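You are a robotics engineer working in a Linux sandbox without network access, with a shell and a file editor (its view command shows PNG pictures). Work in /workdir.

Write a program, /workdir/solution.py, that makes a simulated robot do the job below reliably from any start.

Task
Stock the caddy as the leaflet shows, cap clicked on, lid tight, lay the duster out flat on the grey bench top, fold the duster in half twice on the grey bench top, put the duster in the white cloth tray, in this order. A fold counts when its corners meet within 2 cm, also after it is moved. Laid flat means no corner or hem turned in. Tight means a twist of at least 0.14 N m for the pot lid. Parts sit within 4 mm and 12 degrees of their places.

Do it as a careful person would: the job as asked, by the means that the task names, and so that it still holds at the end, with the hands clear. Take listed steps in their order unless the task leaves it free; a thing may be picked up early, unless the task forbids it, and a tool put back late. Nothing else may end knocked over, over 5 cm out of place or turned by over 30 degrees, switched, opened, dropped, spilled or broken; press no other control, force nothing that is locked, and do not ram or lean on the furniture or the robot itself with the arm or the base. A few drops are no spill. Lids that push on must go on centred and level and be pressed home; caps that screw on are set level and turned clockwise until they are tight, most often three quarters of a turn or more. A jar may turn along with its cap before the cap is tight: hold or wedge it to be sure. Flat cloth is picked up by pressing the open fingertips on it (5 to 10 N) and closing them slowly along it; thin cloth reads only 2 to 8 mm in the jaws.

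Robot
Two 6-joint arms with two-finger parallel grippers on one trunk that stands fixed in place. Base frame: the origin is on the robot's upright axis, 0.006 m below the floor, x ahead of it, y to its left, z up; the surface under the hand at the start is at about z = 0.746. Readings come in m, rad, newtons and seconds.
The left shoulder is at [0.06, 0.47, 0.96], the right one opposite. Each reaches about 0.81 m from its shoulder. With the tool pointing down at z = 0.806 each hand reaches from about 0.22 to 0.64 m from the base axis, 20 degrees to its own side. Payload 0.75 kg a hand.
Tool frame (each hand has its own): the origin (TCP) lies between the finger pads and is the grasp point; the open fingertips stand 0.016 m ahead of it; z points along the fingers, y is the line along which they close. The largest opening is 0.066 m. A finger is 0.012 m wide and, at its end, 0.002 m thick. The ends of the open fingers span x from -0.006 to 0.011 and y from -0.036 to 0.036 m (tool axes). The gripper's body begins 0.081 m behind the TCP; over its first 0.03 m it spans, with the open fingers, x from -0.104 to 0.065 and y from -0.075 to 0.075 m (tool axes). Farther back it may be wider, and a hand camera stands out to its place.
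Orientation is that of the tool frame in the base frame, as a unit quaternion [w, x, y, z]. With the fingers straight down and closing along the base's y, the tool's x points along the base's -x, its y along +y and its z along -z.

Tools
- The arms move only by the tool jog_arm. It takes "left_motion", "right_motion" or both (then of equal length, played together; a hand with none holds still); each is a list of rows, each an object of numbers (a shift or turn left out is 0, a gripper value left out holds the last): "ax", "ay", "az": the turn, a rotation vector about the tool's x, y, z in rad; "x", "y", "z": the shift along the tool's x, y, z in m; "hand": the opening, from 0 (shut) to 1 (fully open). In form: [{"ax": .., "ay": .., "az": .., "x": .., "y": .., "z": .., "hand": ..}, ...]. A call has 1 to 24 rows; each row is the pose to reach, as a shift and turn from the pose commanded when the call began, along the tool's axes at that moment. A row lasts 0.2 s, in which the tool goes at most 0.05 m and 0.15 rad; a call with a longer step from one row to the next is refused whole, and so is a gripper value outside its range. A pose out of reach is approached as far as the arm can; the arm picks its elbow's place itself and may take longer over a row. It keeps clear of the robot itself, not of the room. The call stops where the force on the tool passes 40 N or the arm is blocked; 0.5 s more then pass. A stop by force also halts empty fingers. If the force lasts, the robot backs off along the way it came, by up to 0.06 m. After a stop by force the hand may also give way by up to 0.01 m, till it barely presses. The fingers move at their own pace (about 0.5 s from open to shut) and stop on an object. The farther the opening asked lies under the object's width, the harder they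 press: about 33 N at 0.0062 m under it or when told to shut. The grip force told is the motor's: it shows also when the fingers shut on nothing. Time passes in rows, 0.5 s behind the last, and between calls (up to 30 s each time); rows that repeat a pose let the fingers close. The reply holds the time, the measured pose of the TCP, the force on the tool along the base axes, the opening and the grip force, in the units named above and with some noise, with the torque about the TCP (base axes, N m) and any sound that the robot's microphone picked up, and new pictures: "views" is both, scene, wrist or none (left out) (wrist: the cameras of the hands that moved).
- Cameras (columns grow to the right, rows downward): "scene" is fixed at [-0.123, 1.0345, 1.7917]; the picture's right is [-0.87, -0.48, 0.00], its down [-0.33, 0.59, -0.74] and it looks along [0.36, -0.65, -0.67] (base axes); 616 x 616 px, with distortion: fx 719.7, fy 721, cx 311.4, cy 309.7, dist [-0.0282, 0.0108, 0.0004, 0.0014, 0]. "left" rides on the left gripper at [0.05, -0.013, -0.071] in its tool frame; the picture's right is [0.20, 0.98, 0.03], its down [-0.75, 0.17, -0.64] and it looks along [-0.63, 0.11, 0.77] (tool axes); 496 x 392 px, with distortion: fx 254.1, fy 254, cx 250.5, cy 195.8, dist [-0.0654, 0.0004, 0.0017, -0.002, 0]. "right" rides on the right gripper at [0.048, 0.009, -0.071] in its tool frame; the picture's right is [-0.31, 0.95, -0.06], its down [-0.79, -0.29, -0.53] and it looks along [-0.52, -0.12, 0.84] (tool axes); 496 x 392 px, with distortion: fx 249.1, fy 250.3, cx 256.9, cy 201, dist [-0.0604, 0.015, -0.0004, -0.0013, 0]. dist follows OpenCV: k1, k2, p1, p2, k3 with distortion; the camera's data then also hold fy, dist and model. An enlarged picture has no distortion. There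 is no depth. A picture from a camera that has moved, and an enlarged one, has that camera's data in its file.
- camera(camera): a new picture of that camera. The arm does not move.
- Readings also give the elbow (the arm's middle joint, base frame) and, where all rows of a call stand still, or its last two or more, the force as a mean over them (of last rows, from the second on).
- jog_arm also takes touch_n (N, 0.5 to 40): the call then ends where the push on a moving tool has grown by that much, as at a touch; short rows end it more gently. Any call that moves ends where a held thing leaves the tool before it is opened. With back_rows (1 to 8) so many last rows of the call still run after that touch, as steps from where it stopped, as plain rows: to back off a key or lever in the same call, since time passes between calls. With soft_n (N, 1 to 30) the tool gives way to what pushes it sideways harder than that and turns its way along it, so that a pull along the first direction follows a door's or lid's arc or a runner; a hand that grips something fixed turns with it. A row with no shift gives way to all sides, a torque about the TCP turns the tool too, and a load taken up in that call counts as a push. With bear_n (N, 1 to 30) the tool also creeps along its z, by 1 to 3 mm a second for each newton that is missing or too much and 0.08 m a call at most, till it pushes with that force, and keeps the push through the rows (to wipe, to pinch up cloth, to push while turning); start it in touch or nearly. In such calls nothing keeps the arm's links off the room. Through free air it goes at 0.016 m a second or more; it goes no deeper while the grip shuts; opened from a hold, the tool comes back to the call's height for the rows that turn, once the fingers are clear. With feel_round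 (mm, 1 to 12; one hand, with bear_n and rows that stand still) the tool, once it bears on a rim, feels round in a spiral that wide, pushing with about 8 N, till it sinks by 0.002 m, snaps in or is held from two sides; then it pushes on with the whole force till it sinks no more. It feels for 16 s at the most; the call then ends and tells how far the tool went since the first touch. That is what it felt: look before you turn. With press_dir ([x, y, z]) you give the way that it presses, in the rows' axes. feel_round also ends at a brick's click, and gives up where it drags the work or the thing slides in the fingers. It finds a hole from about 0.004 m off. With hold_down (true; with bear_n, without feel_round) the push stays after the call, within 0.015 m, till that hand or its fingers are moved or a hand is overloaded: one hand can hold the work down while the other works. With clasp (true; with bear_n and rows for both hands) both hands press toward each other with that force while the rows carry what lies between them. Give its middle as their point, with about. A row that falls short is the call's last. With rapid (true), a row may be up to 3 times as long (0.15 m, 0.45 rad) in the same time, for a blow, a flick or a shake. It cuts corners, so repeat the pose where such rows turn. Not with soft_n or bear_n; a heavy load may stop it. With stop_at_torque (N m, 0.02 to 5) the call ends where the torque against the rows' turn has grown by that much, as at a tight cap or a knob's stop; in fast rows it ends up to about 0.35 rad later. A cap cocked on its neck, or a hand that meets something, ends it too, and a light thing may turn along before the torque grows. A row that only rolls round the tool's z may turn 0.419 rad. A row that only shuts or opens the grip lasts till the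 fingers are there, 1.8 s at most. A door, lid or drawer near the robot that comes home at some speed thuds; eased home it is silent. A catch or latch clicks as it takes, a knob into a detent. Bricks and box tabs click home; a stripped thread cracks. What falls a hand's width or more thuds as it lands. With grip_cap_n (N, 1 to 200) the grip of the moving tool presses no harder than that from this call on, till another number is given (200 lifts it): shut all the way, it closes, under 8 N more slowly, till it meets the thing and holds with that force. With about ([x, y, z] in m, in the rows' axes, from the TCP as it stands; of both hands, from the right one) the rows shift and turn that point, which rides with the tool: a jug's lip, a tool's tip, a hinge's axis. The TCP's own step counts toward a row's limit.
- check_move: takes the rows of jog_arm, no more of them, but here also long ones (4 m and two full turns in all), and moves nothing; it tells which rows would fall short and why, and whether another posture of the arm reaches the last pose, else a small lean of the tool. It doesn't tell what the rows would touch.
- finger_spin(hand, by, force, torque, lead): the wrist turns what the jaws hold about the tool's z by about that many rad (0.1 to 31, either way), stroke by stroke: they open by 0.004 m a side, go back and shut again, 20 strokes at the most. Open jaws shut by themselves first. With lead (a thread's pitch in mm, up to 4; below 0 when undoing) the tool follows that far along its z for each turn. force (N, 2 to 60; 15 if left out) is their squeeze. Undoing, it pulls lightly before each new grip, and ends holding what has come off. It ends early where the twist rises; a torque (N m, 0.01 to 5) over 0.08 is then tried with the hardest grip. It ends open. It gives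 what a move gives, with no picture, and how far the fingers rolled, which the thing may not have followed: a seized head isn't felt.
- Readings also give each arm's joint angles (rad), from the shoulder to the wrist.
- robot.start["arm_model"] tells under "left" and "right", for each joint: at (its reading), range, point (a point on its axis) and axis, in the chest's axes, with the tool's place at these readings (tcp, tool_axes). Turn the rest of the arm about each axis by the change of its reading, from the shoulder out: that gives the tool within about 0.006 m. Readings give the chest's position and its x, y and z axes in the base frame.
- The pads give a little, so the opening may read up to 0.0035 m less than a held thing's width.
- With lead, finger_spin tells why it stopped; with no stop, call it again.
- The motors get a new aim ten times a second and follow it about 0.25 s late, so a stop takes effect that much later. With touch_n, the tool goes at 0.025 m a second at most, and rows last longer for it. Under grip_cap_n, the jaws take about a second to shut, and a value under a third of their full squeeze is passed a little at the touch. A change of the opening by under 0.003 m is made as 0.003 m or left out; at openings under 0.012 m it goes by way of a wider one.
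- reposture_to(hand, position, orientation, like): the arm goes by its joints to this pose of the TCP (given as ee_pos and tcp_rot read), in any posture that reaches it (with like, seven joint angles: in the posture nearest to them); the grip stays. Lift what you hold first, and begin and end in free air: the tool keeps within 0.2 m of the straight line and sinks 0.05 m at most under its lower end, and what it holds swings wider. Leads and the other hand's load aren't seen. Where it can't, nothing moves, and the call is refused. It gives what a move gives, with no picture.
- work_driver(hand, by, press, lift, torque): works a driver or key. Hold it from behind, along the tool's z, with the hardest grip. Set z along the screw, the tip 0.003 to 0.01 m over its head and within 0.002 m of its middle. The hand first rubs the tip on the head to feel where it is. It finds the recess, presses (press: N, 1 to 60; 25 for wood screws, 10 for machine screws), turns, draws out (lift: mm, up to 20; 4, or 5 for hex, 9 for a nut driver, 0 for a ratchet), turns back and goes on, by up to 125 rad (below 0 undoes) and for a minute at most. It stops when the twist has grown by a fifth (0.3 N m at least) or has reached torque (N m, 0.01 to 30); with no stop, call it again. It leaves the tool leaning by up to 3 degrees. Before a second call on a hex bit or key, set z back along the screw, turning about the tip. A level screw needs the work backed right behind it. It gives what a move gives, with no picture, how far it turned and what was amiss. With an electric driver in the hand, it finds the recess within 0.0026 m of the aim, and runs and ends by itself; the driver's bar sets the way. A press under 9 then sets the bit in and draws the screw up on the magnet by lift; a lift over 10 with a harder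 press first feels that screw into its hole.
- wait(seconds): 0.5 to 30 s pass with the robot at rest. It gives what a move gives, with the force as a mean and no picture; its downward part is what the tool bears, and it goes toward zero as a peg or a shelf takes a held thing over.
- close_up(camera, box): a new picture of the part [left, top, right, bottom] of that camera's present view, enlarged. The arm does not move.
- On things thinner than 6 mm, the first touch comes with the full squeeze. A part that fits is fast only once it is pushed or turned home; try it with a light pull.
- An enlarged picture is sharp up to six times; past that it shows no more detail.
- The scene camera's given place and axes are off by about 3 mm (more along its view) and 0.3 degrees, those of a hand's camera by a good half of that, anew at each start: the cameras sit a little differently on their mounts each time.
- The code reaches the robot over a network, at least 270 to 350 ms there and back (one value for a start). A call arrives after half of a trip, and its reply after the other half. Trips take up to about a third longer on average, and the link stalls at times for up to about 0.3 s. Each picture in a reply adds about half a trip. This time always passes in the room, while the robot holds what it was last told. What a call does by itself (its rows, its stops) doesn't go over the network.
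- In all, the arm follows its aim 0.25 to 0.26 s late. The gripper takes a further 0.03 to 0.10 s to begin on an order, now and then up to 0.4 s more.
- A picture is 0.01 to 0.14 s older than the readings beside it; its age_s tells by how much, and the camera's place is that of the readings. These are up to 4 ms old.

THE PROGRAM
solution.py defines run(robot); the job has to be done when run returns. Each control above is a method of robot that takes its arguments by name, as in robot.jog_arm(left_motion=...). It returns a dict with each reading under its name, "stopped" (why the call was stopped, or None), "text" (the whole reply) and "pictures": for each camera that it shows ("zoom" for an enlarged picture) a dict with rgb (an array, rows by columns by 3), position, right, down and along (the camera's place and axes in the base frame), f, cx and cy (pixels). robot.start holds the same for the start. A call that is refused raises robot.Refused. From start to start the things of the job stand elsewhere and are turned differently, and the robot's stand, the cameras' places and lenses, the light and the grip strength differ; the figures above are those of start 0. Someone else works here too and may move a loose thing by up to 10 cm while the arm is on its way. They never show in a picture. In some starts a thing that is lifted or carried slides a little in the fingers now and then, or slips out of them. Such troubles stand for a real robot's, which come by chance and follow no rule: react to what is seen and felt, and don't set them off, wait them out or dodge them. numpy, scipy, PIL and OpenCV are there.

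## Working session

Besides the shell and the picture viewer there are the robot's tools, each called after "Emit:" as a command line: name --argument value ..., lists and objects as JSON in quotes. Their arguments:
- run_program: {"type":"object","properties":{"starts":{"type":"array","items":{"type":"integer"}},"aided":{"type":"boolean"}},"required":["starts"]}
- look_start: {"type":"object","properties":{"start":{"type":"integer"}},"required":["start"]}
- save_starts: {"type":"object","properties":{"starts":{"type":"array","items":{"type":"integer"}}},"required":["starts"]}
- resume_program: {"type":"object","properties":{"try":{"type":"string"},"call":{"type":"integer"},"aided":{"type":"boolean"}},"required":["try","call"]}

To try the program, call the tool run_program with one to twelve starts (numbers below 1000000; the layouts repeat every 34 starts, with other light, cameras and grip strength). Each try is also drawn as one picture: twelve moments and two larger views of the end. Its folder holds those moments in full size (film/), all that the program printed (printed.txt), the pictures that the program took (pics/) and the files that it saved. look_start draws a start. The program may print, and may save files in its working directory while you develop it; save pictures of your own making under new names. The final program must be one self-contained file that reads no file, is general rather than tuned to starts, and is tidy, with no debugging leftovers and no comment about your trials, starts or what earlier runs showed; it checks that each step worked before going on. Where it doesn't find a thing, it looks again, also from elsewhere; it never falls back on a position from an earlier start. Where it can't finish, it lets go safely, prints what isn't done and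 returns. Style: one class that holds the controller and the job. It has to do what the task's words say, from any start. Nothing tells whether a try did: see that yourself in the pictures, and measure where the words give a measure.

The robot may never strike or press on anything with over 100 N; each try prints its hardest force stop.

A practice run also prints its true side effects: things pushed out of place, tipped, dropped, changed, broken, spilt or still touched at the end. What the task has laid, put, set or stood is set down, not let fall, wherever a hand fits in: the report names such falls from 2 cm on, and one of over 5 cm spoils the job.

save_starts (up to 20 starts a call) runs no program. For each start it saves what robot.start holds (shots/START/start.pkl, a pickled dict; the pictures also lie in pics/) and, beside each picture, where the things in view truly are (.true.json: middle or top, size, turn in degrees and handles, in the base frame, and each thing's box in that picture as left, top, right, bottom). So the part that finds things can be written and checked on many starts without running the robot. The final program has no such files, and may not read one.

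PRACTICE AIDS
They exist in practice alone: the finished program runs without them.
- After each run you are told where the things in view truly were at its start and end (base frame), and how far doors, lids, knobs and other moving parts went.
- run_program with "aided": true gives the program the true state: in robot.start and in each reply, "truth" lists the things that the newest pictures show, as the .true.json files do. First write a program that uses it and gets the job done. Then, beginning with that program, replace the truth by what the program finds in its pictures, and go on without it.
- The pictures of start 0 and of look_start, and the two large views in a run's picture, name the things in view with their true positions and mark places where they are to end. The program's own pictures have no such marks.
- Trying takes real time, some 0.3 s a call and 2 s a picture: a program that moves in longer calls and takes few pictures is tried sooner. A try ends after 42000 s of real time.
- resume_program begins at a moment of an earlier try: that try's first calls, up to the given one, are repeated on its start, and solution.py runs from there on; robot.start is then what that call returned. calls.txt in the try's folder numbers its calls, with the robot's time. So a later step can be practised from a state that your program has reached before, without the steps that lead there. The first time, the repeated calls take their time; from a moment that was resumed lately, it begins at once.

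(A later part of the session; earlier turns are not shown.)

View /workdir/tmp/o.png

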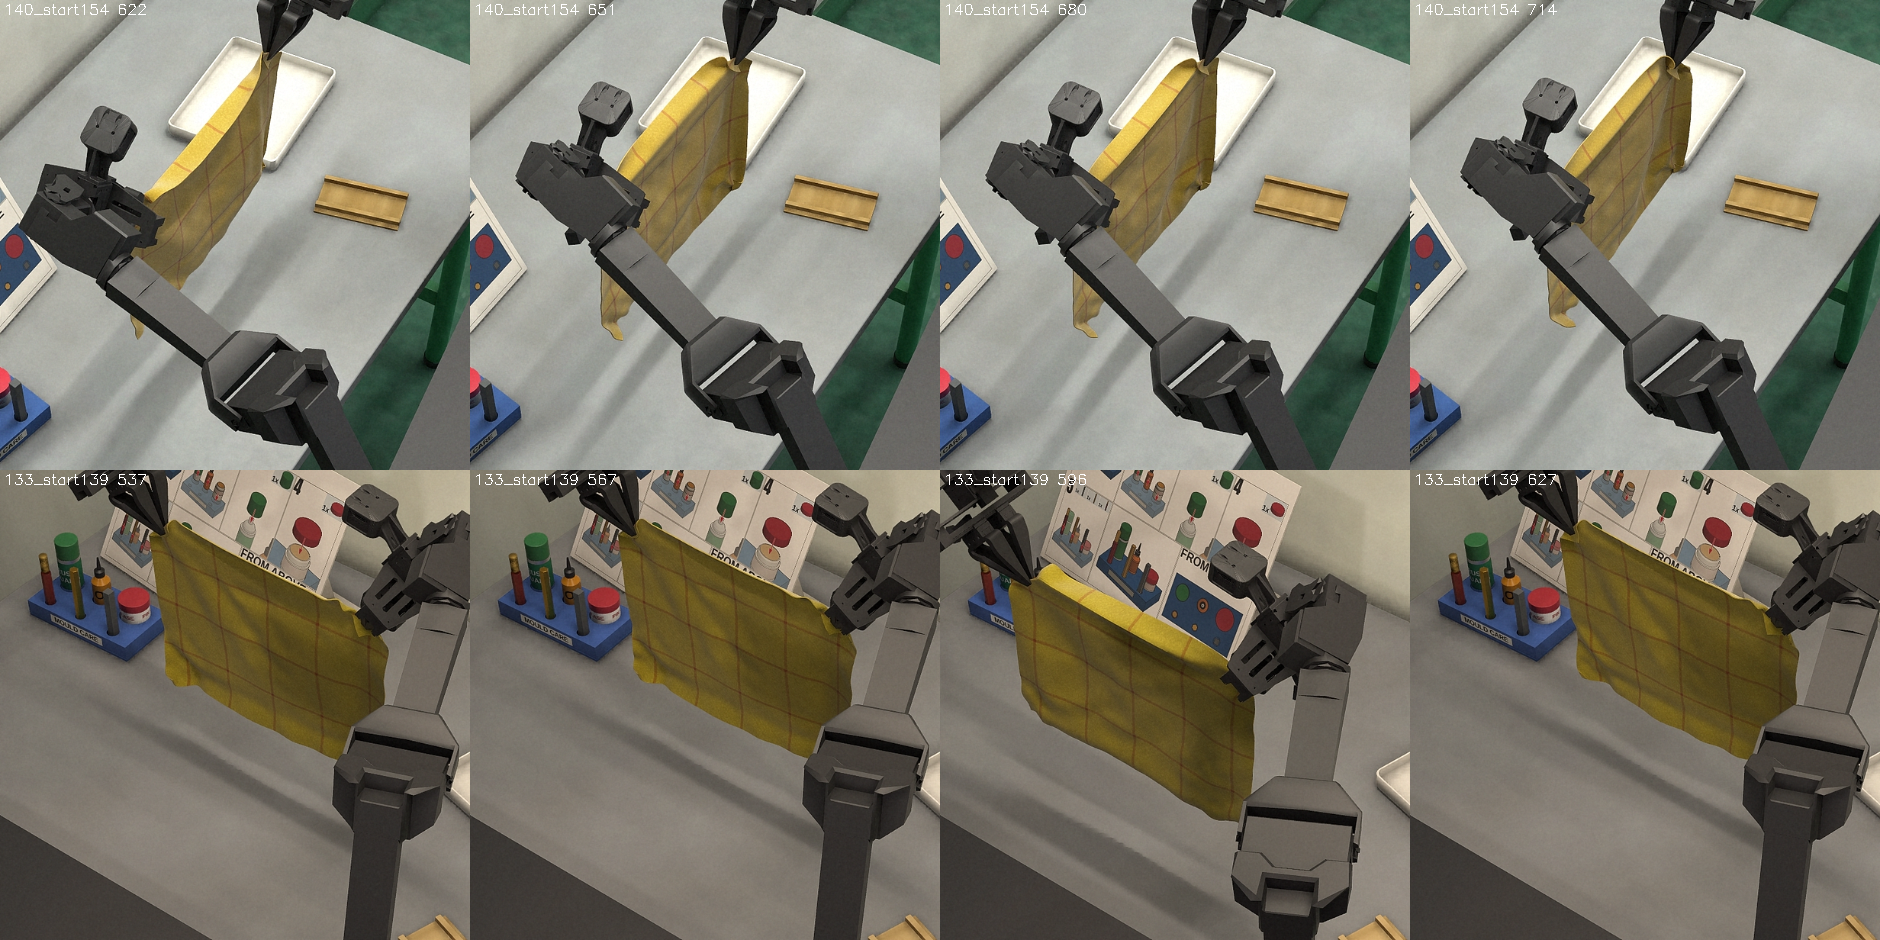

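```bash
cd /workdir && export PYTHONPATH=$PYTHONPATH:. && python - <<'E'
from dev.ed import *
sub('70_cloth.py','''    def take_side(self, hand, corner):''','''    def untuck(self, rim, hand, side):
        """Run a finger along under the duster's side and out at a corner, and stroke that out; the other hand holds it down."""
        near, corner = (self.corners_of(rim, end)[hand] for end in (-1, side))
        other, outward = OTHER[hand], unit(corner[:3, :3] @ [side, -SENSE[hand], 0])
        pair = self.pair_up({hand: self.stances(hand, carry(near, [0.13, 0.014 * SENSE[hand], 0]), near[:3, 0]),
                             other: self.stances(other, carry(corner, [-0.21 * side, 0.19 * SENSE[hand], 0]), ANY_WAY, width=0.03)})
        if not pair:
            raise RuntimeError("the duster's side is out of reach")
        stances = self.take_aim(pair[1], rim)
        aim, pin = stances[hand] @ inverse(pair[1][hand]), {other: stances.pop(other)}
        self.touch_down(pin, 0.03)
        self.press([pin] * 3, 0.03, 6.0)
        self.raise_rucks(stances, {hand: near}, 0.022)
        if self.enter_ruck(hand, stances[hand], aim @ near):
            for stop in self.side_path({hand: aim @ corner}, UNROLLING * [-side, 1, 1, 1, -side, 1, 1]):
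                self.sweep([stop], 0.01)
                self.snap('unroll', corner[:3, 3], (0.2, 0.2, 0.05)); self.peek(hand)  #D
        self.sweep([self.raised({hand: self.tips(hand)}, 0.05)], touching=False)
        moves = [pose(np.eye(3), far * outward) for far in (0.04, 0.08)]
        pair = self.pair_up({hand: self.stances(hand, carry(aim, corner[:3, 3]) - 0.085 * outward, ANY_WAY, moves, 0.016),
                             other: [(0.0, [pin[other]] * 3)]})
        if pair:
            tips = pair[1][hand]
            self.hover_over(self.raised({hand: tips}, 0.06), 0.012, True)
            self.snap('unrolled', corner[:3, 3], (0.2, 0.2, 0.05))  #D
            self.rub({hand: tips}, tips, moves[1] @ tips, 0.012, 2.0)
        self.sweep([self.raised(pin, 0.07)], touching=False)

    def take_side(self, hand, corner):''',1)
sub('10_head.py','''LEAVING = np''','''UNROLLING = np.array([(*spot, 0.05, -0.1, 0.68, 0.0) for spot in [
    (0.08, 0.028, 0.004), (0.04, 0.028, 0.004), (0.01, 0.024, 0.004), (-0.02, 0.012, 0.004)]])
LEAVING = np''',1)
E
cat > tmp/z7.py <<'E'
STATE='/workdir/runs/140_start154/state_667_seen.pkl'
def experiment(j):
    V.update(next_variant())
    rim=j.see_duster()
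    if V['kind']=='wait':
        hang=Dev.hang
        def slow(s,*a):
            r=hang(s,*a)
            for k in range(5):
                s.call('wait',seconds=30);s.snap('waited',s.site[:3,3],(0.2,0.4,0.38))
            return r
        Dev.hang=slow;j.spread(rim);j.see_duster()
    else:
        for hand in HANDS:
            try: j.untuck(rim,hand,1)
            except RuntimeError as e: j.note('ERR',e);j.recover()
            rim=j.see_duster();j.note('SQUARE',j.lies_square(rim,0),bluntness(rim,rim_box(rim)))
E
printf "kind='untuck'\nkind='wait'\n" > tmp/queue.txt; python build.py tmp/z7.py; ls runs/140_start154/state_667*; python - <<'E'
from dev.util import *
j=Dev.__new__(Dev);j.__dict__.update(pickle.load(open('runs/140_start154/state_667_seen.pkl','rb')));j.note=print
V_=views('140_start154');vs=[load(V_[n]) for n in (666,667)];g=level_grid(flat(j.place['duster'][:3,3])+j.level*UP,.3,.0015);rim=rim_of(np.maximum(j.cloth_chart(vs,g+.002*UP),0),g)
for hand in HANDS:
  for side in (-1,1):
    c=j.corners_of(rim,side)[hand]
    for sl in (-.3,-.1,.1,.3):
        U=UNROLLING*[-side,1,1,1,0,1,1]+sl*np.eye(7)[4]
        print(hand,side,sl,np.array([j.side_room(hand,c,s) for s in U]).round(3).tolist())
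E
```

```text
UNKNOWN in_tool
unused: {'untuck', 'work'} set()
runs/140_start154/state_667_seen.pkl
left -1 -0.3 [[0.097, 0.0], [0.125, 0.0], [0.131, 0.0], [0.102, 0.0]]
left -1 -0.1 [[0.096, 0.0], [0.129, 0.0], [0.119, 0.0], [0.09, 0.0]]
left -1 0.1 [[0.11, 0.0], [0.139, 0.0], [0.11, 0.0], [0.081, 0.0]]
left -1 0.3 [[0.13, 0.0], [0.128, 0.0], [0.098, 0.0], [0.069, 0.0]]
left 1 -0.3 [[0.031, 0.0], [0.034, 0.2], [-0.184, 0.5], [-0.184, 0.5]]
left 1 -0.1 [[0.042, 0.0], [0.012, 0.0], [-0.005, 0.3], [-0.184, 0.5]]
left 1 0.1 [[0.033, 0.0], [0.022, 0.0], [0.017, 0.1], [-0.025, 0.1]]
left 1 0.3 [[0.027, 0.0], [0.017, 0.0], [0.018, 0.1], [0.011, 0.2]]
right -1 -0.3 [[0.017, 0.0], [0.023, 0.0], [0.024, 0.0], [0.024, 0.0]]
right -1 -0.1 [[0.015, 0.0], [0.022, 0.0], [0.024, 0.0], [0.029, 0.0]]
right -1 0.1 [[0.015, 0.0], [0.022, 0.0], [0.026, 0.0], [0.028, 0.0]]
right -1 0.3 [[0.019, 0.0], [0.025, 0.0], [0.04, 0.0], [0.015, 0.0]]
right 1 -0.3 [[0.032, 0.0], [0.021, 0.0], [0.016, 0.0], [-0.034, 0.2]]
right 1 -0.1 [[0.02, 0.0], [0.023, 0.0], [0.016, 0.0], [0.011, 0.0]]
right 1 0.1 [[0.018, 0.1], [0.021, 0.0], [0.015, 0.0], [0.011, 0.0]]
right 1 0.3 [[0.019, 0.1], [0.023, 0.0], [0.017, 0.0], [0.011, 0.0]]
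```

```bash
cd /workdir && export PYTHONPATH=$PYTHONPATH:. && python - <<'E'
from dev.ed import *
sub('10_head.py','UNROLLING = np.array([(*spot, 0.05, -0.1,','UNROLLING = np.array([(*spot, 0.05, -0.3,',1)
E
python build.py tmp/z7.py
```

```text
UNKNOWN in_tool
unused: {'untuck', 'work'} set()
```

Emit:
resume_program --try "140_start154" --call 667 --aided true

```text
start 154: the program ran to its end; ended at 1514 s after 126 calls; force stops 0; side effects: none; picture: runs/143_start154/film.png
truly, at the start (base frame, m): care caddy middle [0.677, 0.264, 0.75], turned -112.0 degrees; spray can middle [0.394, 0.281, 0.786], turned -112.0 degrees; grease pot middle [0.512, 0.337, 0.761], turned -109.0 degrees; oil bottle middle [0.427, 0.118, 0.786], turned -106.0 degrees; wire brush middle [0.401, -0.224, 0.755], turned -82.0 degrees; brass rod middle [0.358, -0.212, 0.751], turned -82.0 degrees; polishing stone middle [0.315, -0.198, 0.741], turned -170.0 degrees; can cap middle [0.623, 0.112, 0.749], turned -90.0 degrees; pot lid middle [0.408, 0.374, 0.742], turned -120.0 degrees; duster middle [0.557, -0.104, 0.753], its own corners [[0.514, -0.011, 0.739], [0.455, -0.128, 0.737], [0.632, -0.146, 0.736], [0.649, -0.021, 0.746]], 29% lying open; grey bench top top [0.625, -0.054, 0.736], turned -97.0 degrees; white cloth tray top [0.636, -0.376, 0.739], turned -92.0 degrees; tool rest middle [0.399, -0.255, 0.741], turned -82.0 degrees
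truly, at the end (base frame, m): care caddy middle [0.701, 0.372, 0.75], turned -106.0 degrees; spray can middle [0.735, 0.428, 0.793], turned 150.0 degrees; grease pot middle [0.704, 0.31, 0.768], turned 83.0 degrees; oil bottle middle [0.72, 0.371, 0.793], turned -144.0 degrees; wire brush middle [0.688, 0.441, 0.798], turned 84.0 degrees; brass rod middle [0.673, 0.386, 0.797], turned 86.0 degrees; polishing stone middle [0.655, 0.325, 0.792], turned 75.0 degrees; can cap middle [0.735, 0.428, 0.837], turned -85.0 degrees; pot lid middle [0.704, 0.31, 0.792], turned -53.0 degrees; duster middle [0.47, 0.024, 0.738], its own corners [[0.371, 0.219, 0.738], [0.347, -0.128, 0.739], [0.561, -0.138, 0.739], [0.617, 0.163, 0.736]], 89% lying open; grey bench top top [0.625, -0.054, 0.736], turned -97.0 degrees; white cloth tray top [0.636, -0.376, 0.739], turned -92.0 degrees; tool rest middle [0.4, -0.255, 0.741], turned -82.0 degrees; cloth tray middle [0.636, -0.376, 0.748], turned -92.0 degrees
```

Emit:
resume_program --try "140_start154" --call 667 --aided true

```text
start 154: the program ran to its end; ended at 1494 s after 43 calls; force stops 0; side effects: none; picture: runs/144_start154/film.png
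truly, at the start (base frame, m): care caddy middle [0.677, 0.264, 0.75], turned -112.0 degrees; spray can middle [0.394, 0.281, 0.786], turned -112.0 degrees; grease pot middle [0.512, 0.337, 0.761], turned -109.0 degrees; oil bottle middle [0.427, 0.118, 0.786], turned -106.0 degrees; wire brush middle [0.401, -0.224, 0.755], turned -82.0 degrees; brass rod middle [0.358, -0.212, 0.751], turned -82.0 degrees; polishing stone middle [0.315, -0.198, 0.741], turned -170.0 degrees; can cap middle [0.623, 0.112, 0.749], turned -90.0 degrees; pot lid middle [0.408, 0.374, 0.742], turned -120.0 degrees; duster middle [0.557, -0.104, 0.753], its own corners [[0.514, -0.011, 0.739], [0.455, -0.128, 0.737], [0.632, -0.146, 0.736], [0.649, -0.021, 0.746]], 29% lying open; grey bench top top [0.625, -0.054, 0.736], turned -97.0 degrees; white cloth tray top [0.636, -0.376, 0.739], turned -92.0 degrees; tool rest middle [0.399, -0.255, 0.741], turned -82.0 degrees
truly, at the end (base frame, m): care caddy middle [0.701, 0.372, 0.75], turned -106.0 degrees; spray can middle [0.735, 0.428, 0.793], turned 150.0 degrees; grease pot middle [0.704, 0.31, 0.768], turned 83.0 degrees; oil bottle middle [0.72, 0.371, 0.793], turned -144.0 degrees; wire brush middle [0.688, 0.441, 0.798], turned 84.0 degrees; brass rod middle [0.673, 0.386, 0.797], turned 86.0 degrees; polishing stone middle [0.655, 0.325, 0.792], turned 75.0 degrees; can cap middle [0.735, 0.428, 0.837], turned -85.0 degrees; pot lid middle [0.704, 0.31, 0.792], turned -53.0 degrees; duster middle [0.458, 0.036, 0.737], its own corners [[0.369, 0.22, 0.736], [0.304, -0.122, 0.74], [0.543, -0.125, 0.742], [0.571, 0.157, 0.738]], 96% lying open; grey bench top top [0.625, -0.054, 0.736], turned -97.0 degrees; white cloth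 tray top [0.636, -0.376, 0.739], turned -92.0 degrees; tool rest middle [0.4, -0.255, 0.741], turned -82.0 degrees; cloth tray middle [0.636, -0.376, 0.748], turned -92.0 degrees
```

```bash
cd /workdir; bash tmp/n.sh '143_*' '.' 230 | grep -v "near \|covered"; bash tmp/n.sh '144_*' 'SNAP|cloth area' 200
```

```text
== 143_start154
VARIANT kind='untuck'
[670 1277.3] cloth area 0.978 sides [358. 272. 350. 275.] dent 31 | (0.97, 17) [[343, 222, 4], [314, -130, 5], [549, -122, 7], [569, 159, 3]] 
[672 1281.3] aim left [-0.04 0.41] 0.9905
[673 1281.3] aim right [ 0.12 -0.66] 1.0
[684 1304.9] ruck left 0.1115 0.0037 0.0002 [[343, 219, 3], [314, -128, 4], [549, -122, 7], [566, 158, 2]]
[694 1329.2] ruck left 0.101 0.0049 0.0019 [[345, 220, 3], [314, -128, 4], [549, -122, 7], [563, 159, 3]]
[704 1353.6] ruck left 0.1005 0.0066 0.0047 [[353, 221, 3], [314, -127, 4], [549, -121, 7], [560, 159, 3]]
[711 1366.0] SNAP unroll [[355, 223, 4], [314, -127, 4], [548, -123, 7], [570, 150, 2]] [0.0496, 0.0296] [26, 4]
[712 1366.0] SNAP left [[355, 223, 4], [314, -127, 4], [548, -123, 7], [570, 150, 2]] 0.0496 139 [-4. 1.8 2.4]
[714 1369.1] SNAP unroll [[354, 223, 4], [314, -127, 4], [548, -123, 7], [576, 156, 1]] [0.0496, 0.0296] [23, 4]
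[715 1369.1] SNAP left [[354, 223, 4], [314, -127, 4], [548, -123, 7], [576, 156, 1]] 0.0496 151 [-5.2 2.3 1.7]
[717 1372.0] SNAP unroll [[354, 223, 3], [314, -127, 4], [548, -123, 7], [615, 176, 9]] [0.0496, 0.0296] [22, 4]
[718 1372.0] SNAP left [[354, 223, 3], [314, -127, 4], [548, -123, 7], [615, 176, 9]] 0.0496 161 [-7.7 2.5 2.3]
[720 1374.9] SNAP unroll [[354, 223, 3], [314, -127, 4], [548, -123, 7], [618, 179, 1]] [0.0496, 0.0296] [22, 4]
[721 1374.9] SNAP left [[354, 223, 3], [314, -127, 4], [548, -123, 7], [618, 179, 1]] 0.0496 190 [-10. 2.7 2.2]
[724 1383.7] SNAP unrolled [[354, 223, 3], [314, -127, 4], [548, -123, 7], [618, 179, 1]] [0.0116, 0.0296] [67, 4]
[732 1397.6] cloth area 0.905 sides [350. 273. 321. 261.] dent 18 | (0.9, 24) [[373, 218, 3], [319, -124, 4], [551, -115, 6], [618, 168, 1]] 
[732 1397.6] SQUARE False 0.041
[734 1401.5] aim right [ 0.76 -0.17] 0.8288
[735 1401.5] aim left [ 0.06 -1.49] 1.0
[742 1416.4] go 0.12 0 0.014 0.0212
[746 1425.3] ruck right 0.0955 0.0039 0.0028 [[372, 218, 3], [320, -126, 4], [548, -119, 6], [618, 168, 1]]
[751 1437.4] go 0.12 0 0.0174 0.0239
[755 1446.3] ruck right 0.0995 0.0015 0.0032 [[371, 218, 3], [318, -126, 4], [544, -122, 6], [618, 169, 1]]
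[760 1458.3] go 0.12 0 0.0173 0.0244
[764 1467.3] ruck right 0.101 0.0025 0.0049 [[371, 218, 3], [321, -126, 4], [543, -122, 6], [618, 169, 1]]
[771 1479.7] SNAP unroll [[370, 218, 3], [349, -129, 4], [546, -121, 6], [618, 169, 1]] [0.0302, 0.0496] [0, 22]
[772 1479.7] SNAP right [[370, 218, 3], [349, -129, 4], [546, -121, 6], [618, 169, 1]] 0.0496 105 [-2.6 -1.5 2.9]
[774 1482.8] SNAP unroll [[370, 218, 3], [345, -130, 4], [558, -115, 5], [618, 169, 1]] [0.0302, 0.0496] [0, 23]
[775 1482.8] SNAP right [[370, 218, 3], [345, -130, 4], [558, -115, 5], [618, 169, 1]] 0.0496 131 [-2.9 -1. 3.2]
[777 1485.7] SNAP unroll [[370, 218, 3], [345, -130, 4], [566, -116, 8], [618, 169, 1]] [0.0302, 0.0496] [0, 22]
[778 1485.7] SNAP right [[370, 218, 3], [345, -130, 4], [566, -116, 8], [618, 169, 1]] 0.0496 145 [-4.9 -1.1 1.8]
[780 1488.8] SNAP unroll [[370, 218, 3], [345, -130, 4], [561, -119, 6], [618, 169, 1]] [0.0302, 0.0496] [0, 21]
[781 1488.8] SNAP right [[370, 218, 3], [345, -130, 4], [561, -119, 6], [618, 169, 1]] 0.0496 172 [-5.1 -1.8 3. ]
[785 1499.1] SNAP unrolled [[370, 218, 3], [345, -130, 4], [561, -119, 6], [618, 169, 1]] [0.0299, 0.0116] [0, 65]
[793 1512.7] cloth area 0.893 sides [341. 256. 326. 275.] dent 23 | (0.89, 17) [[372, 215, 3], [351, -132, 4], [565, -140, 4], [618, 161, 1]] 
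[793 1512.7] SQUARE False 0.0393
== 144_start154
[670 1277.3] cloth area 0.978 sides [359. 272. 351. 275.] dent 31 | (0.97, 17) [[343, 222, 4], [314, -130, 5], [549, -122, 7], [569, 159, 3]] 
[678 1290.6] SNAP pinched [[379, 177, 2], [347, -98, 4], [547, -119, 6], [566, 161, 3]] [0.0026, 0.0026] [3, 1]
[684 1301.6] SNAP hanging [[535, 175, 350], [495, -109, 348], [514, -119, 144], [519, 188, 123]] [0.0026, 0.0026] [358, 353]
[686 1333.0] SNAP waited [[535, 175, 350], [495, -109, 348], [514, -119, 144], [519, 188, 123]] [0.0026, 0.0026] [359, 354]
[688 1364.4] SNAP waited [[535, 175, 350], [495, -109, 348], [514, -119, 144], [519, 188, 123]] [0.0026, 0.0026] [359, 354]
[690 1395.7] SNAP waited [[535, 175, 350], [494, -109, 348], [514, -119, 144], [519, 188, 123]] [0.0026, 0.0026] [359, 354]
[692 1427.1] SNAP waited [[535, 175, 350], [494, -109, 348], [514, -119, 144], [519, 188, 124]] [0.0026, 0.0026] [359, 354]
[694 1458.5] SNAP waited [[535, 175, 350], [494, -109, 348], [514, -119, 144], [519, 188, 124]] [0.0026, 0.0026] [359, 354]
[697 1463.5] SNAP flung [[457, 178, 79], [423, -105, 83], [578, -125, 8], [589, 156, 3]] [0.0026, 0.0026] [88, 88]
[700 1471.6] SNAP flung [[485, 175, 101], [452, -108, 107], [588, -131, 8], [591, 149, 8]] [0.0026, 0.0026] [109, 112]
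[703 1478.9] SNAP flung [[499, 175, 121], [467, -108, 122], [604, -119, 6], [597, 161, 3]] [0.0026, 0.0026] [129, 128]
[705 1485.2] SNAP down [[380, 197, 1], [336, -109, 3], [552, -119, 7], [570, 160, 3]] [0.0032, 0.0026] [5, 3]
[710 1493.2] cloth area 0.967 sides [356. 274. 352. 269.] dent 32 | (0.96, 16) [[370, 216, 1], [308, -127, 5], [547, -127, 7], [572, 155, 3]] 
```

```bash
cd /workdir && export PYTHONPATH=$PYTHONPATH:. && R=143_start154 && python tmp/show.py 5 380 runs/$R/fit_670_cloth.jpg $R:684,704,711,712,714,717,720,724 runs/$R/fit_732_cloth.jpg $R:771,774,777,775,778,780,785 runs/$R/fit_793_cloth.jpg
```

```text
(no output)
```

View /workdir/tmp/o.png

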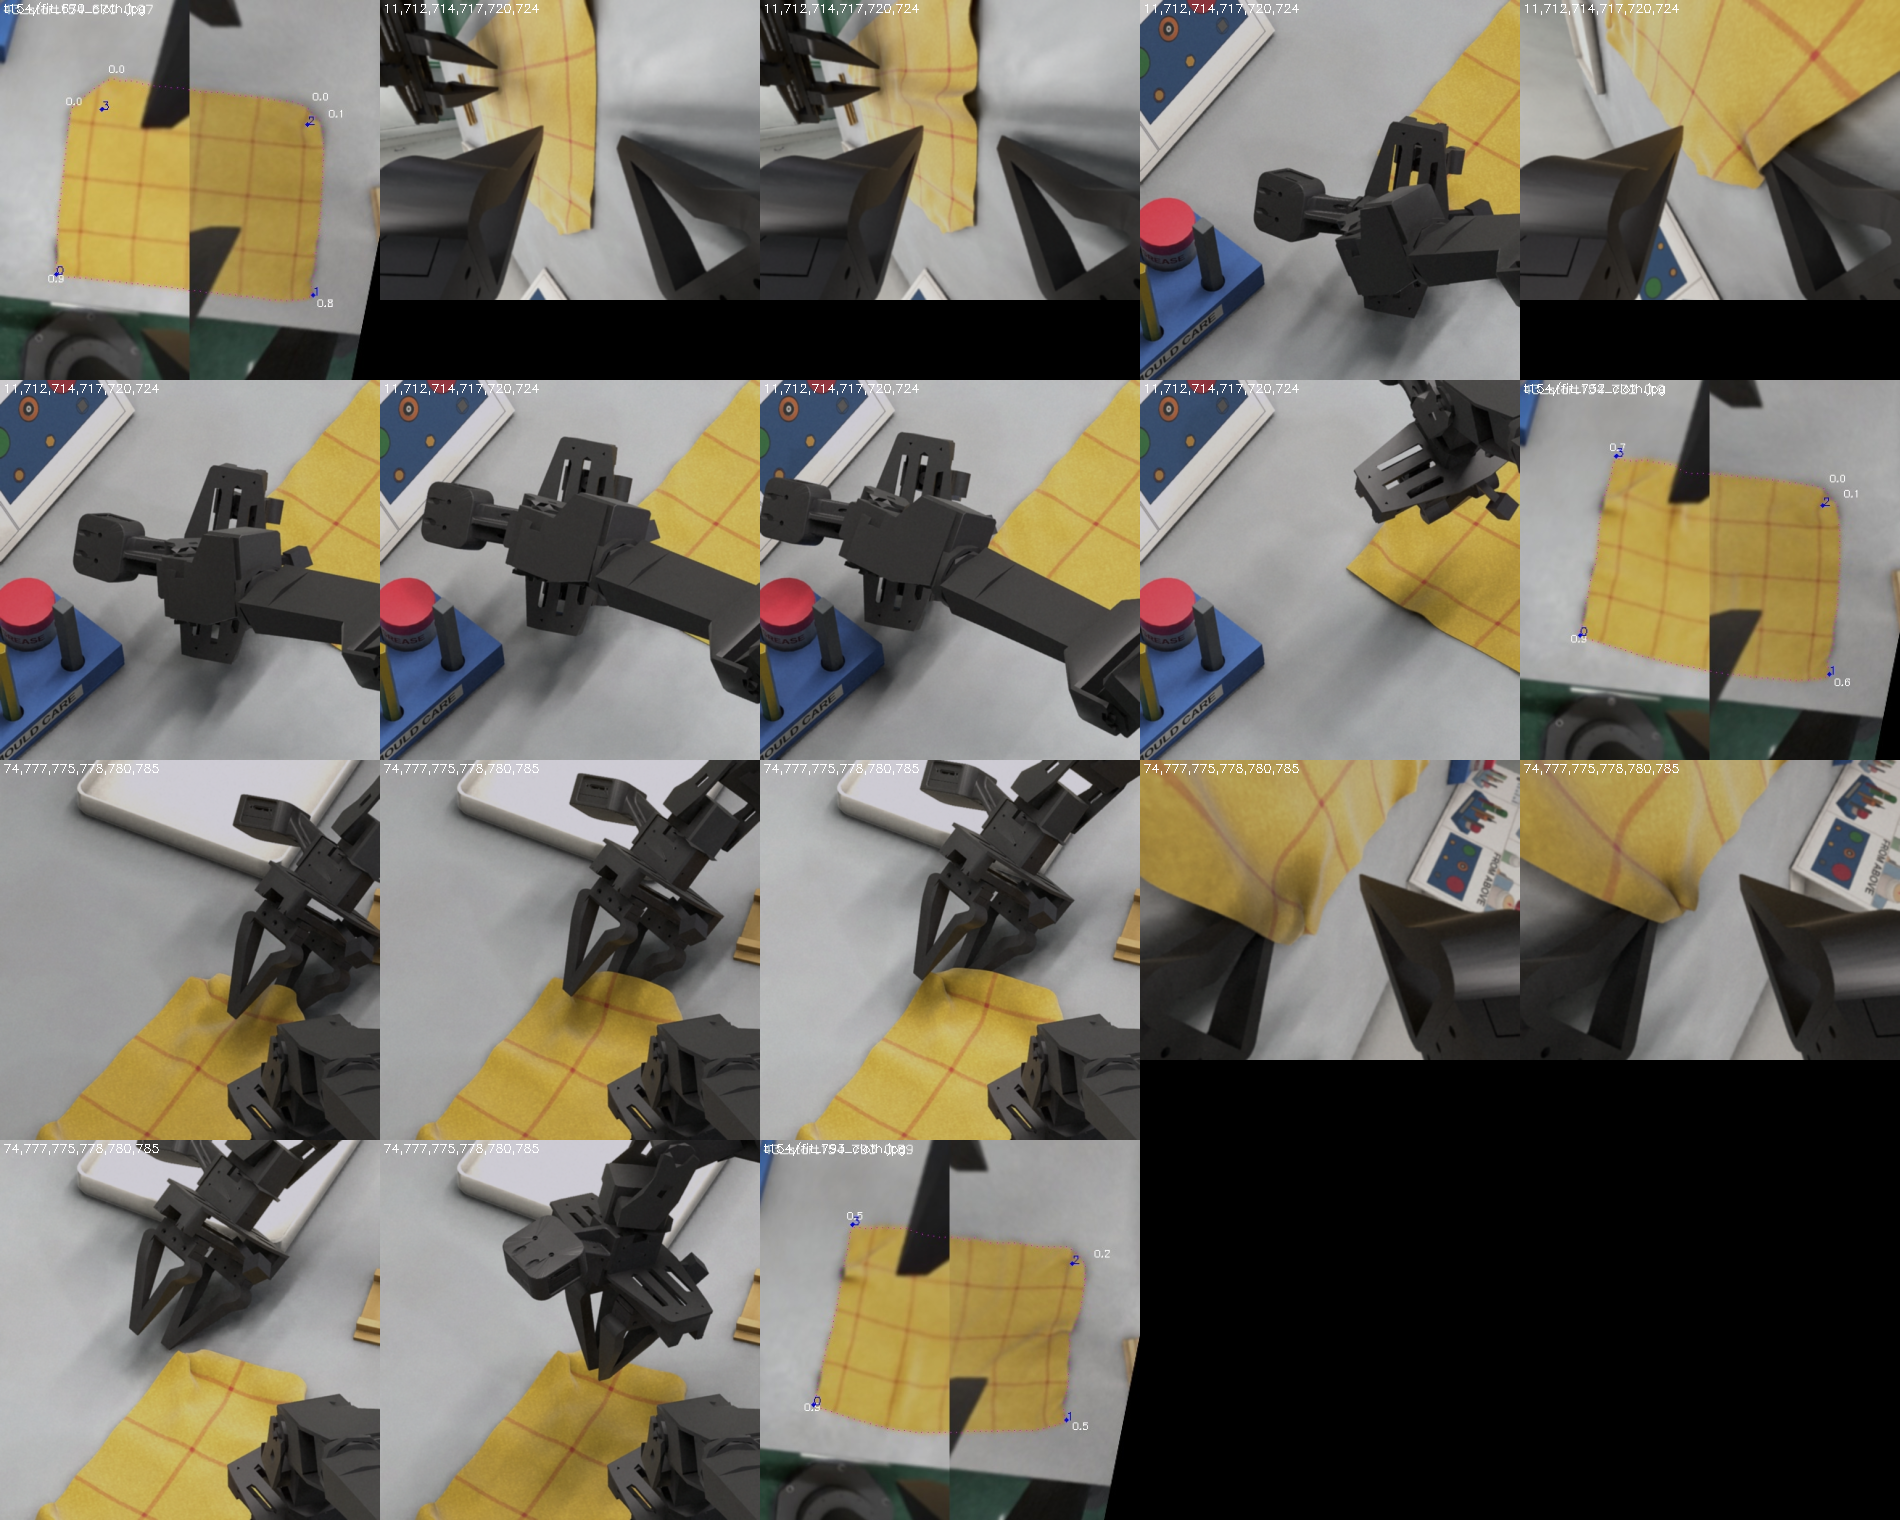

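```bash
cd /workdir && export PYTHONPATH=$PYTHONPATH:. && python - <<'E'
from dev.ed import *
put('70_cloth.py','untuck','''    def untuck(self, rim, hand, side):
        """Run a finger along under the duster's side and out at a corner that is tucked under; the other hand holds it down."""
        near, stances, aims = self.ruck_sides(rim)
        if self.enter_ruck(hand, stances.pop(hand), aims[hand] @ near[hand]):
            corner = aims[hand] @ self.corners_of(rim, side)[hand]
            U = np.array([(a, b, h, w, -0.3, 0.68, 0.0) for a, b, h, w in V['U']]) * [-side, 1, 1, 1, -side, 1, 1]
            for stop, u in zip(self.side_path({hand: corner}, U), U):
                if abs(u[3] - self.width(hand)) > 0.01:
                    self.side_stroke({hand: corner}, np.linspace(last, u, 8))
                else:
                    self.sweep([stop], 0.01)
                last = u
                self.peek(hand)  #D
        self.sweep([self.raised({hand: self.tips(hand)}, 0.05)], touching=False)
        self.stroke(stances, OPENING - np.linspace(0.022, 0, 5), 3.0, {other: -near[other][:3, 0] for other in stances})
        self.sweep([self.raised({other: self.tips(other) for other in stances}, 0.05)], touching=False)
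''')
put('70_cloth.py','take_sides','''    def take_sides(self, rim):
        """Take the duster's near corners from the sides, one hand after the other, so that one always holds it in place.

        Gives how each hand's own camera sees the duster shifted, the corners and how far they stand out; or None.
        """
        (corners, stances, aims), near, ends = self.ruck_sides(rim), {}, {}
        for hand in HANDS:
            if self.enter_ruck(hand, stances[hand], aims[hand] @ corners[hand]):
                near[hand], ends[hand] = self.take_side(hand, aims[hand] @ corners[hand])
            if not self.holds_layers(hand):
                self.pulls += 1
                for other, corner in near.items():
                    self.leave_sides({other: corner}, self.arc()[0] + self.width(other) * np.eye(7)[3])
                self.note('NO GRIP', hand)  #D
                return self.sweep([self.raised({other: self.tips(other) for other in HANDS}, 0.05)], touching=False)
        return aims, near, ends
''')
sub('70_cloth.py','''    def find_ruck(self, hand, corner):''','''    def ruck_sides(self, rim):
        """Raise a ruck near each near corner; gives the corners, the stances and how each hand's camera sees them shifted."""
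        corners = self.corners_of(rim, -1)
        middle = between(*corners.values(), 0.5)

        def keeps_to_its_half(hand, tips):
            return (SENSE[hand] * carry(inverse(middle) @ tips, hand_points(OPENING) - TIPS)[:, 1]).max() < -0.008

        pair = self.pair_up({hand: [option for option in self.stances(hand, carry(corner, [0.13, 0.014 * SENSE[hand], 0]), corner[:3, 0])
                                    if keeps_to_its_half(hand, option[1][0])] for hand, corner in corners.items()})
        if not pair:
            raise RuntimeError("the duster's sides are out of reach")
        stances = self.take_aim(pair[1], rim)
        self.raise_rucks(stances, corners, 0.022 - 0.004 * self.folds)
        return corners, stances, {hand: tips @ inverse(pair[1][hand]) for hand, tips in stances.items()}

    def find_ruck(self, hand, corner):''',1)
E
cat > tmp/z7.py <<'E'
STATE='/workdir/runs/140_start154/state_667_seen.pkl'
def experiment(j):
    V.update(next_variant())
    rim=j.see_duster()
    for hand in V.get('hands',HANDS[::-1]):
        try: j.untuck(rim,hand,1)
        except RuntimeError as e: j.note('ERR',e);j.recover()
        rim=j.see_duster();j.note('SQUARE',j.lies_square(rim,0),bluntness(rim,rim_box(rim)))
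E
cat > tmp/queue.txt <<'E'
U=[(.11,.035,.004,.05),(.075,.05,.003,.05),(.04,.045,.002,.05),(.015,.02,.002,.05),(-.015,-.01,.003,.05)]
U=[(.11,.035,.004,.05),(.08,.048,.004,.05),(.08,.048,.004,.004),(.04,.045,.004,.004),(.015,.025,.004,.004),(-.015,0,.004,.004)]
E
python build.py tmp/z7.py
```

```text
UNKNOWN in_tool
unused: {'untuck', 'work'} set()
```

Emit:
resume_program --try "140_start154" --call 667 --aided true

```text
start 154: the program ran to its end; ended at 1431 s after 85 calls; force stops 0; side effects: none; picture: runs/145_start154/film.png
truly, at the start (base frame, m): care caddy middle [0.677, 0.264, 0.75], turned -112.0 degrees; spray can middle [0.394, 0.281, 0.786], turned -112.0 degrees; grease pot middle [0.512, 0.337, 0.761], turned -109.0 degrees; oil bottle middle [0.427, 0.118, 0.786], turned -106.0 degrees; wire brush middle [0.401, -0.224, 0.755], turned -82.0 degrees; brass rod middle [0.358, -0.212, 0.751], turned -82.0 degrees; polishing stone middle [0.315, -0.198, 0.741], turned -170.0 degrees; can cap middle [0.623, 0.112, 0.749], turned -90.0 degrees; pot lid middle [0.408, 0.374, 0.742], turned -120.0 degrees; duster middle [0.557, -0.104, 0.753], its own corners [[0.514, -0.011, 0.739], [0.455, -0.128, 0.737], [0.632, -0.146, 0.736], [0.649, -0.021, 0.746]], 29% lying open; grey bench top top [0.625, -0.054, 0.736], turned -97.0 degrees; white cloth tray top [0.636, -0.376, 0.739], turned -92.0 degrees; tool rest middle [0.399, -0.255, 0.741], turned -82.0 degrees
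truly, at the end (base frame, m): care caddy middle [0.701, 0.372, 0.75], turned -106.0 degrees; spray can middle [0.735, 0.428, 0.793], turned 150.0 degrees; grease pot middle [0.704, 0.31, 0.768], turned 83.0 degrees; oil bottle middle [0.72, 0.371, 0.793], turned -144.0 degrees; wire brush middle [0.688, 0.441, 0.798], turned 84.0 degrees; brass rod middle [0.673, 0.386, 0.797], turned 86.0 degrees; polishing stone middle [0.655, 0.325, 0.792], turned 75.0 degrees; can cap middle [0.735, 0.428, 0.837], turned -85.0 degrees; pot lid middle [0.704, 0.31, 0.792], turned -53.0 degrees; duster middle [0.506, 0.031, 0.74], its own corners [[0.425, 0.228, 0.738], [0.376, -0.121, 0.74], [0.573, -0.131, 0.742], [0.61, 0.142, 0.738]], 84% lying open; grey bench top top [0.625, -0.054, 0.736], turned -97.0 degrees; white cloth tray top [0.636, -0.376, 0.739], turned -92.0 degrees; tool rest middle [0.4, -0.255, 0.741], turned -82.0 degrees; cloth tray middle [0.636, -0.376, 0.748], turned -92.0 degrees
```

Emit:
resume_program --try "140_start154" --call 667 --aided true

```text
start 154: the program ran to its end; ended at 1485 s after 105 calls; force stops 0; side effects: none; picture: runs/146_start154/film.png
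truly, at the start (base frame, m): care caddy middle [0.677, 0.264, 0.75], turned -112.0 degrees; spray can middle [0.394, 0.281, 0.786], turned -112.0 degrees; grease pot middle [0.512, 0.337, 0.761], turned -109.0 degrees; oil bottle middle [0.427, 0.118, 0.786], turned -106.0 degrees; wire brush middle [0.401, -0.224, 0.755], turned -82.0 degrees; brass rod middle [0.358, -0.212, 0.751], turned -82.0 degrees; polishing stone middle [0.315, -0.198, 0.741], turned -170.0 degrees; can cap middle [0.623, 0.112, 0.749], turned -90.0 degrees; pot lid middle [0.408, 0.374, 0.742], turned -120.0 degrees; duster middle [0.557, -0.104, 0.753], its own corners [[0.514, -0.011, 0.739], [0.455, -0.128, 0.737], [0.632, -0.146, 0.736], [0.649, -0.021, 0.746]], 29% lying open; grey bench top top [0.625, -0.054, 0.736], turned -97.0 degrees; white cloth tray top [0.636, -0.376, 0.739], turned -92.0 degrees; tool rest middle [0.399, -0.255, 0.741], turned -82.0 degrees
truly, at the end (base frame, m): care caddy middle [0.701, 0.372, 0.75], turned -106.0 degrees; spray can middle [0.735, 0.428, 0.793], turned 150.0 degrees; grease pot middle [0.704, 0.31, 0.768], turned 83.0 degrees; oil bottle middle [0.72, 0.371, 0.793], turned -144.0 degrees; wire brush middle [0.688, 0.441, 0.798], turned 84.0 degrees; brass rod middle [0.673, 0.386, 0.797], turned 86.0 degrees; polishing stone middle [0.655, 0.325, 0.792], turned 75.0 degrees; can cap middle [0.735, 0.428, 0.837], turned -85.0 degrees; pot lid middle [0.704, 0.31, 0.792], turned -53.0 degrees; duster middle [0.484, 0.038, 0.738], its own corners [[0.355, 0.206, 0.738], [0.388, -0.139, 0.739], [0.605, -0.102, 0.741], [0.552, 0.172, 0.737]], 88% lying open; grey bench top top [0.625, -0.054, 0.736], turned -97.0 degrees; white cloth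 tray top [0.636, -0.376, 0.739], turned -92.0 degrees; tool rest middle [0.4, -0.255, 0.741], turned -82.0 degrees; cloth tray middle [0.636, -0.376, 0.748], turned -92.0 degrees
```

```bash
cd /workdir; bash tmp/n.sh '14[56]_*' '.' 170 | grep -v "near \|covered\|aim "
```

```text
== 145_start154
VARIANT U=[(.11,.035,.004,.05),(.075,.05,.003,.05),(.04,.045,.002,.05),(.015,.02,.002,.05),(-.015,-.01,.003,.05)]
[670 1277.3] cloth area 0.978 sides [359. 272. 351. 275.] dent 31 | (0.97, 17) [[343, 222, 4], [314, -130, 5], [549, -122, 7], [569, 159, 3]] 
[681 1299.0] ruck right 0.082 0.0025 0.0022 [[362, 221, 3], [315, -125, 4], [545, -123, 6], [563, 157, 3]]
[690 1319.9] ruck right 0.081 0.0031 0.0027 [[363, 222, 3], [313, -124, 4], [542, -125, 6], [565, 156, 3]]
[699 1341.1] ruck right 0.087 0.0038 0.0047 [[363, 222, 3], [316, -124, 4], [541, -124, 6], [565, 156, 3]]
[706 1353.3] SNAP right [[362, 219, 4], [361, -134, 4], [564, -119, 6], [567, 158, 3]] 0.0499 173 [-2.6 -2. 2. ]
[708 1355.8] SNAP right [[362, 218, 4], [377, -133, 4], [568, -116, 6], [567, 160, 3]] 0.0499 167 [-3.6 -1.8 3. ]
[710 1358.4] SNAP right [[361, 218, 4], [382, -133, 4], [577, -112, 7], [568, 161, 3]] 0.0496 177 [-5.3 -0.5 3.8]
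[712 1361.0] SNAP right [[361, 218, 4], [382, -133, 4], [579, -111, 7], [568, 161, 3]] 0.0496 197 [-5.4 -2.4 2.3]
[714 1363.8] SNAP right [[361, 218, 4], [381, -133, 4], [578, -111, 7], [568, 161, 3]] 0.0496 238 [-7.1 -1.3 3.7]
[720 1374.6] cloth area 0.904 sides [342. 250. 339. 280.] dent 32 | (0.89, 21) [[342, 215, 3], [382, -134, 4], [578, -112, 7], [573, 164, 3]] 
[720 1374.6] SQUARE False 0.074
[731 1396.8] ruck left 0.0995 0.0015 0.0044 [[360, 216, 2], [400, -132, 6], [579, -111, 7], [570, 167, 3]]
[738 1408.8] SNAP left [[400, 220, 3], [397, -129, 7], [579, -123, 7], [596, 152, 3]] 0.0499 159 [-3.2 1.5 1.9]
[740 1411.5] SNAP left [[443, 221, 3], [395, -125, 6], [576, -132, 7], [610, 140, 1]] 0.0499 147 [-4.8 1.8 2. ]
[742 1414.0] SNAP left [[446, 222, 3], [395, -125, 6], [576, -132, 7], [610, 140, 1]] 0.0499 150 [-4.8 2.4 1.9]
[744 1416.6] SNAP left [[431, 225, 3], [395, -125, 6], [576, -132, 7], [611, 140, 1]] 0.0499 175 [-7.2 2.7 2.1]
[746 1419.4] SNAP left [[431, 225, 3], [395, -125, 6], [576, -132, 7], [611, 140, 1]] 0.0499 219 [-8.2 2.6 1.9]
[752 1429.9] cloth area 0.841 sides [346. 248. 323. 253.] dent 23 | (0.84, 24) [[426, 225, 3], [380, -125, 5], [577, -133, 7], [612, 140, 3]] 
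[752 1429.9] SQUARE False 0.0618
== 146_start154
VARIANT U=[(.11,.035,.004,.05),(.08,.048,.004,.05),(.08,.048,.004,.004),(.04,.045,.004,.004),(.015,.025,.004,.004),(-.015,0,.004,.004)]
[670 1277.3] cloth area 0.978 sides [359. 272. 351. 275.] dent 31 | (0.97, 17) [[343, 222, 4], [314, -130, 5], [549, -122, 7], [569, 159, 3]] 
[681 1299.0] ruck right 0.0815 0.0034 0.0024 [[362, 222, 3], [315, -123, 4], [545, -123, 6], [564, 157, 3]]
[690 1319.7] ruck right 0.085 0.0033 0.0045 [[363, 222, 3], [315, -123, 4], [541, -125, 6], [566, 155, 3]]
[697 1332.2] SNAP right [[364, 224, 2], [350, -127, 4], [542, -125, 6], [566, 155, 3]] 0.0505 177 [-1.7 -2.1 2.8]
[699 1334.8] SNAP right [[364, 223, 3], [361, -127, 4], [545, -121, 6], [566, 155, 3]] 0.0505 161 [-2.1 -2.4 1.7]
[701 1338.0] SNAP right [[364, 223, 3], [362, -127, 4], [547, -120, 6], [566, 155, 3]] 0.0043 179 [ 3.1 2.9 -0.5]
[703 1340.6] SNAP right [[361, 218, 4], [384, -132, 4], [582, -108, 5], [569, 164, 3]] 0.0043 191 [-4.2 -1.2 2.4]
[705 1343.2] SNAP right [[360, 216, 4], [382, -136, 4], [592, -117, 3], [570, 164, 2]] 0.0046 205 [-5.1 -3.1 2.1]
[707 1345.8] SNAP right [[361, 212, 4], [384, -139, 5], [604, -127, 5], [567, 158, 2]] 0.0041 237 [-6. -0.3 1.9]
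[713 1356.6] cloth area 0.919 sides [357. 258. 336. 268.] dent 25 | (0.91, 14) [[342, 212, 3], [384, -138, 4], [603, -107, 6], [570, 165, 2]] 
[713 1356.6] SQUARE False 0.072
[724 1379.0] ruck left 0.0925 0.0058 0.003 [[356, 212, 3], [406, -138, 4], [604, -109, 6], [569, 167, 2]]
[734 1403.5] ruck left 0.1005 0.009 0.003 [[366, 213, 3], [406, -137, 4], [604, -109, 6], [569, 168, 3]]
[744 1428.1] ruck left 0.1035 0.0098 0.0051 [[381, 214, 3], [406, -137, 4], [605, -108, 6], [566, 169, 2]]
[760 1463.5] ruck left 0.1 0.0099 0.0079 [[381, 212, 3], [407, -138, 4], [607, -107, 6], [562, 170, 2]]
[772 1483.9] cloth area 0.882 sides [339. 271. 336. 248.] dent 25 | (0.88, 20) [[356, 202, 3], [392, -143, 4], [609, -104, 6], [553, 170, 2]] 
[772 1483.9] SQUARE False 0.0717
```

```bash
cd /workdir && export PYTHONPATH=$PYTHONPATH:. && R=145_start154 S=146_start154 && python tmp/show.py 5 380 $R:681,706,710,712 runs/$R/fit_720_cloth.jpg $S:701,703,705,707 runs/$S/fit_713_cloth.jpg
```

```text
(no output)
```

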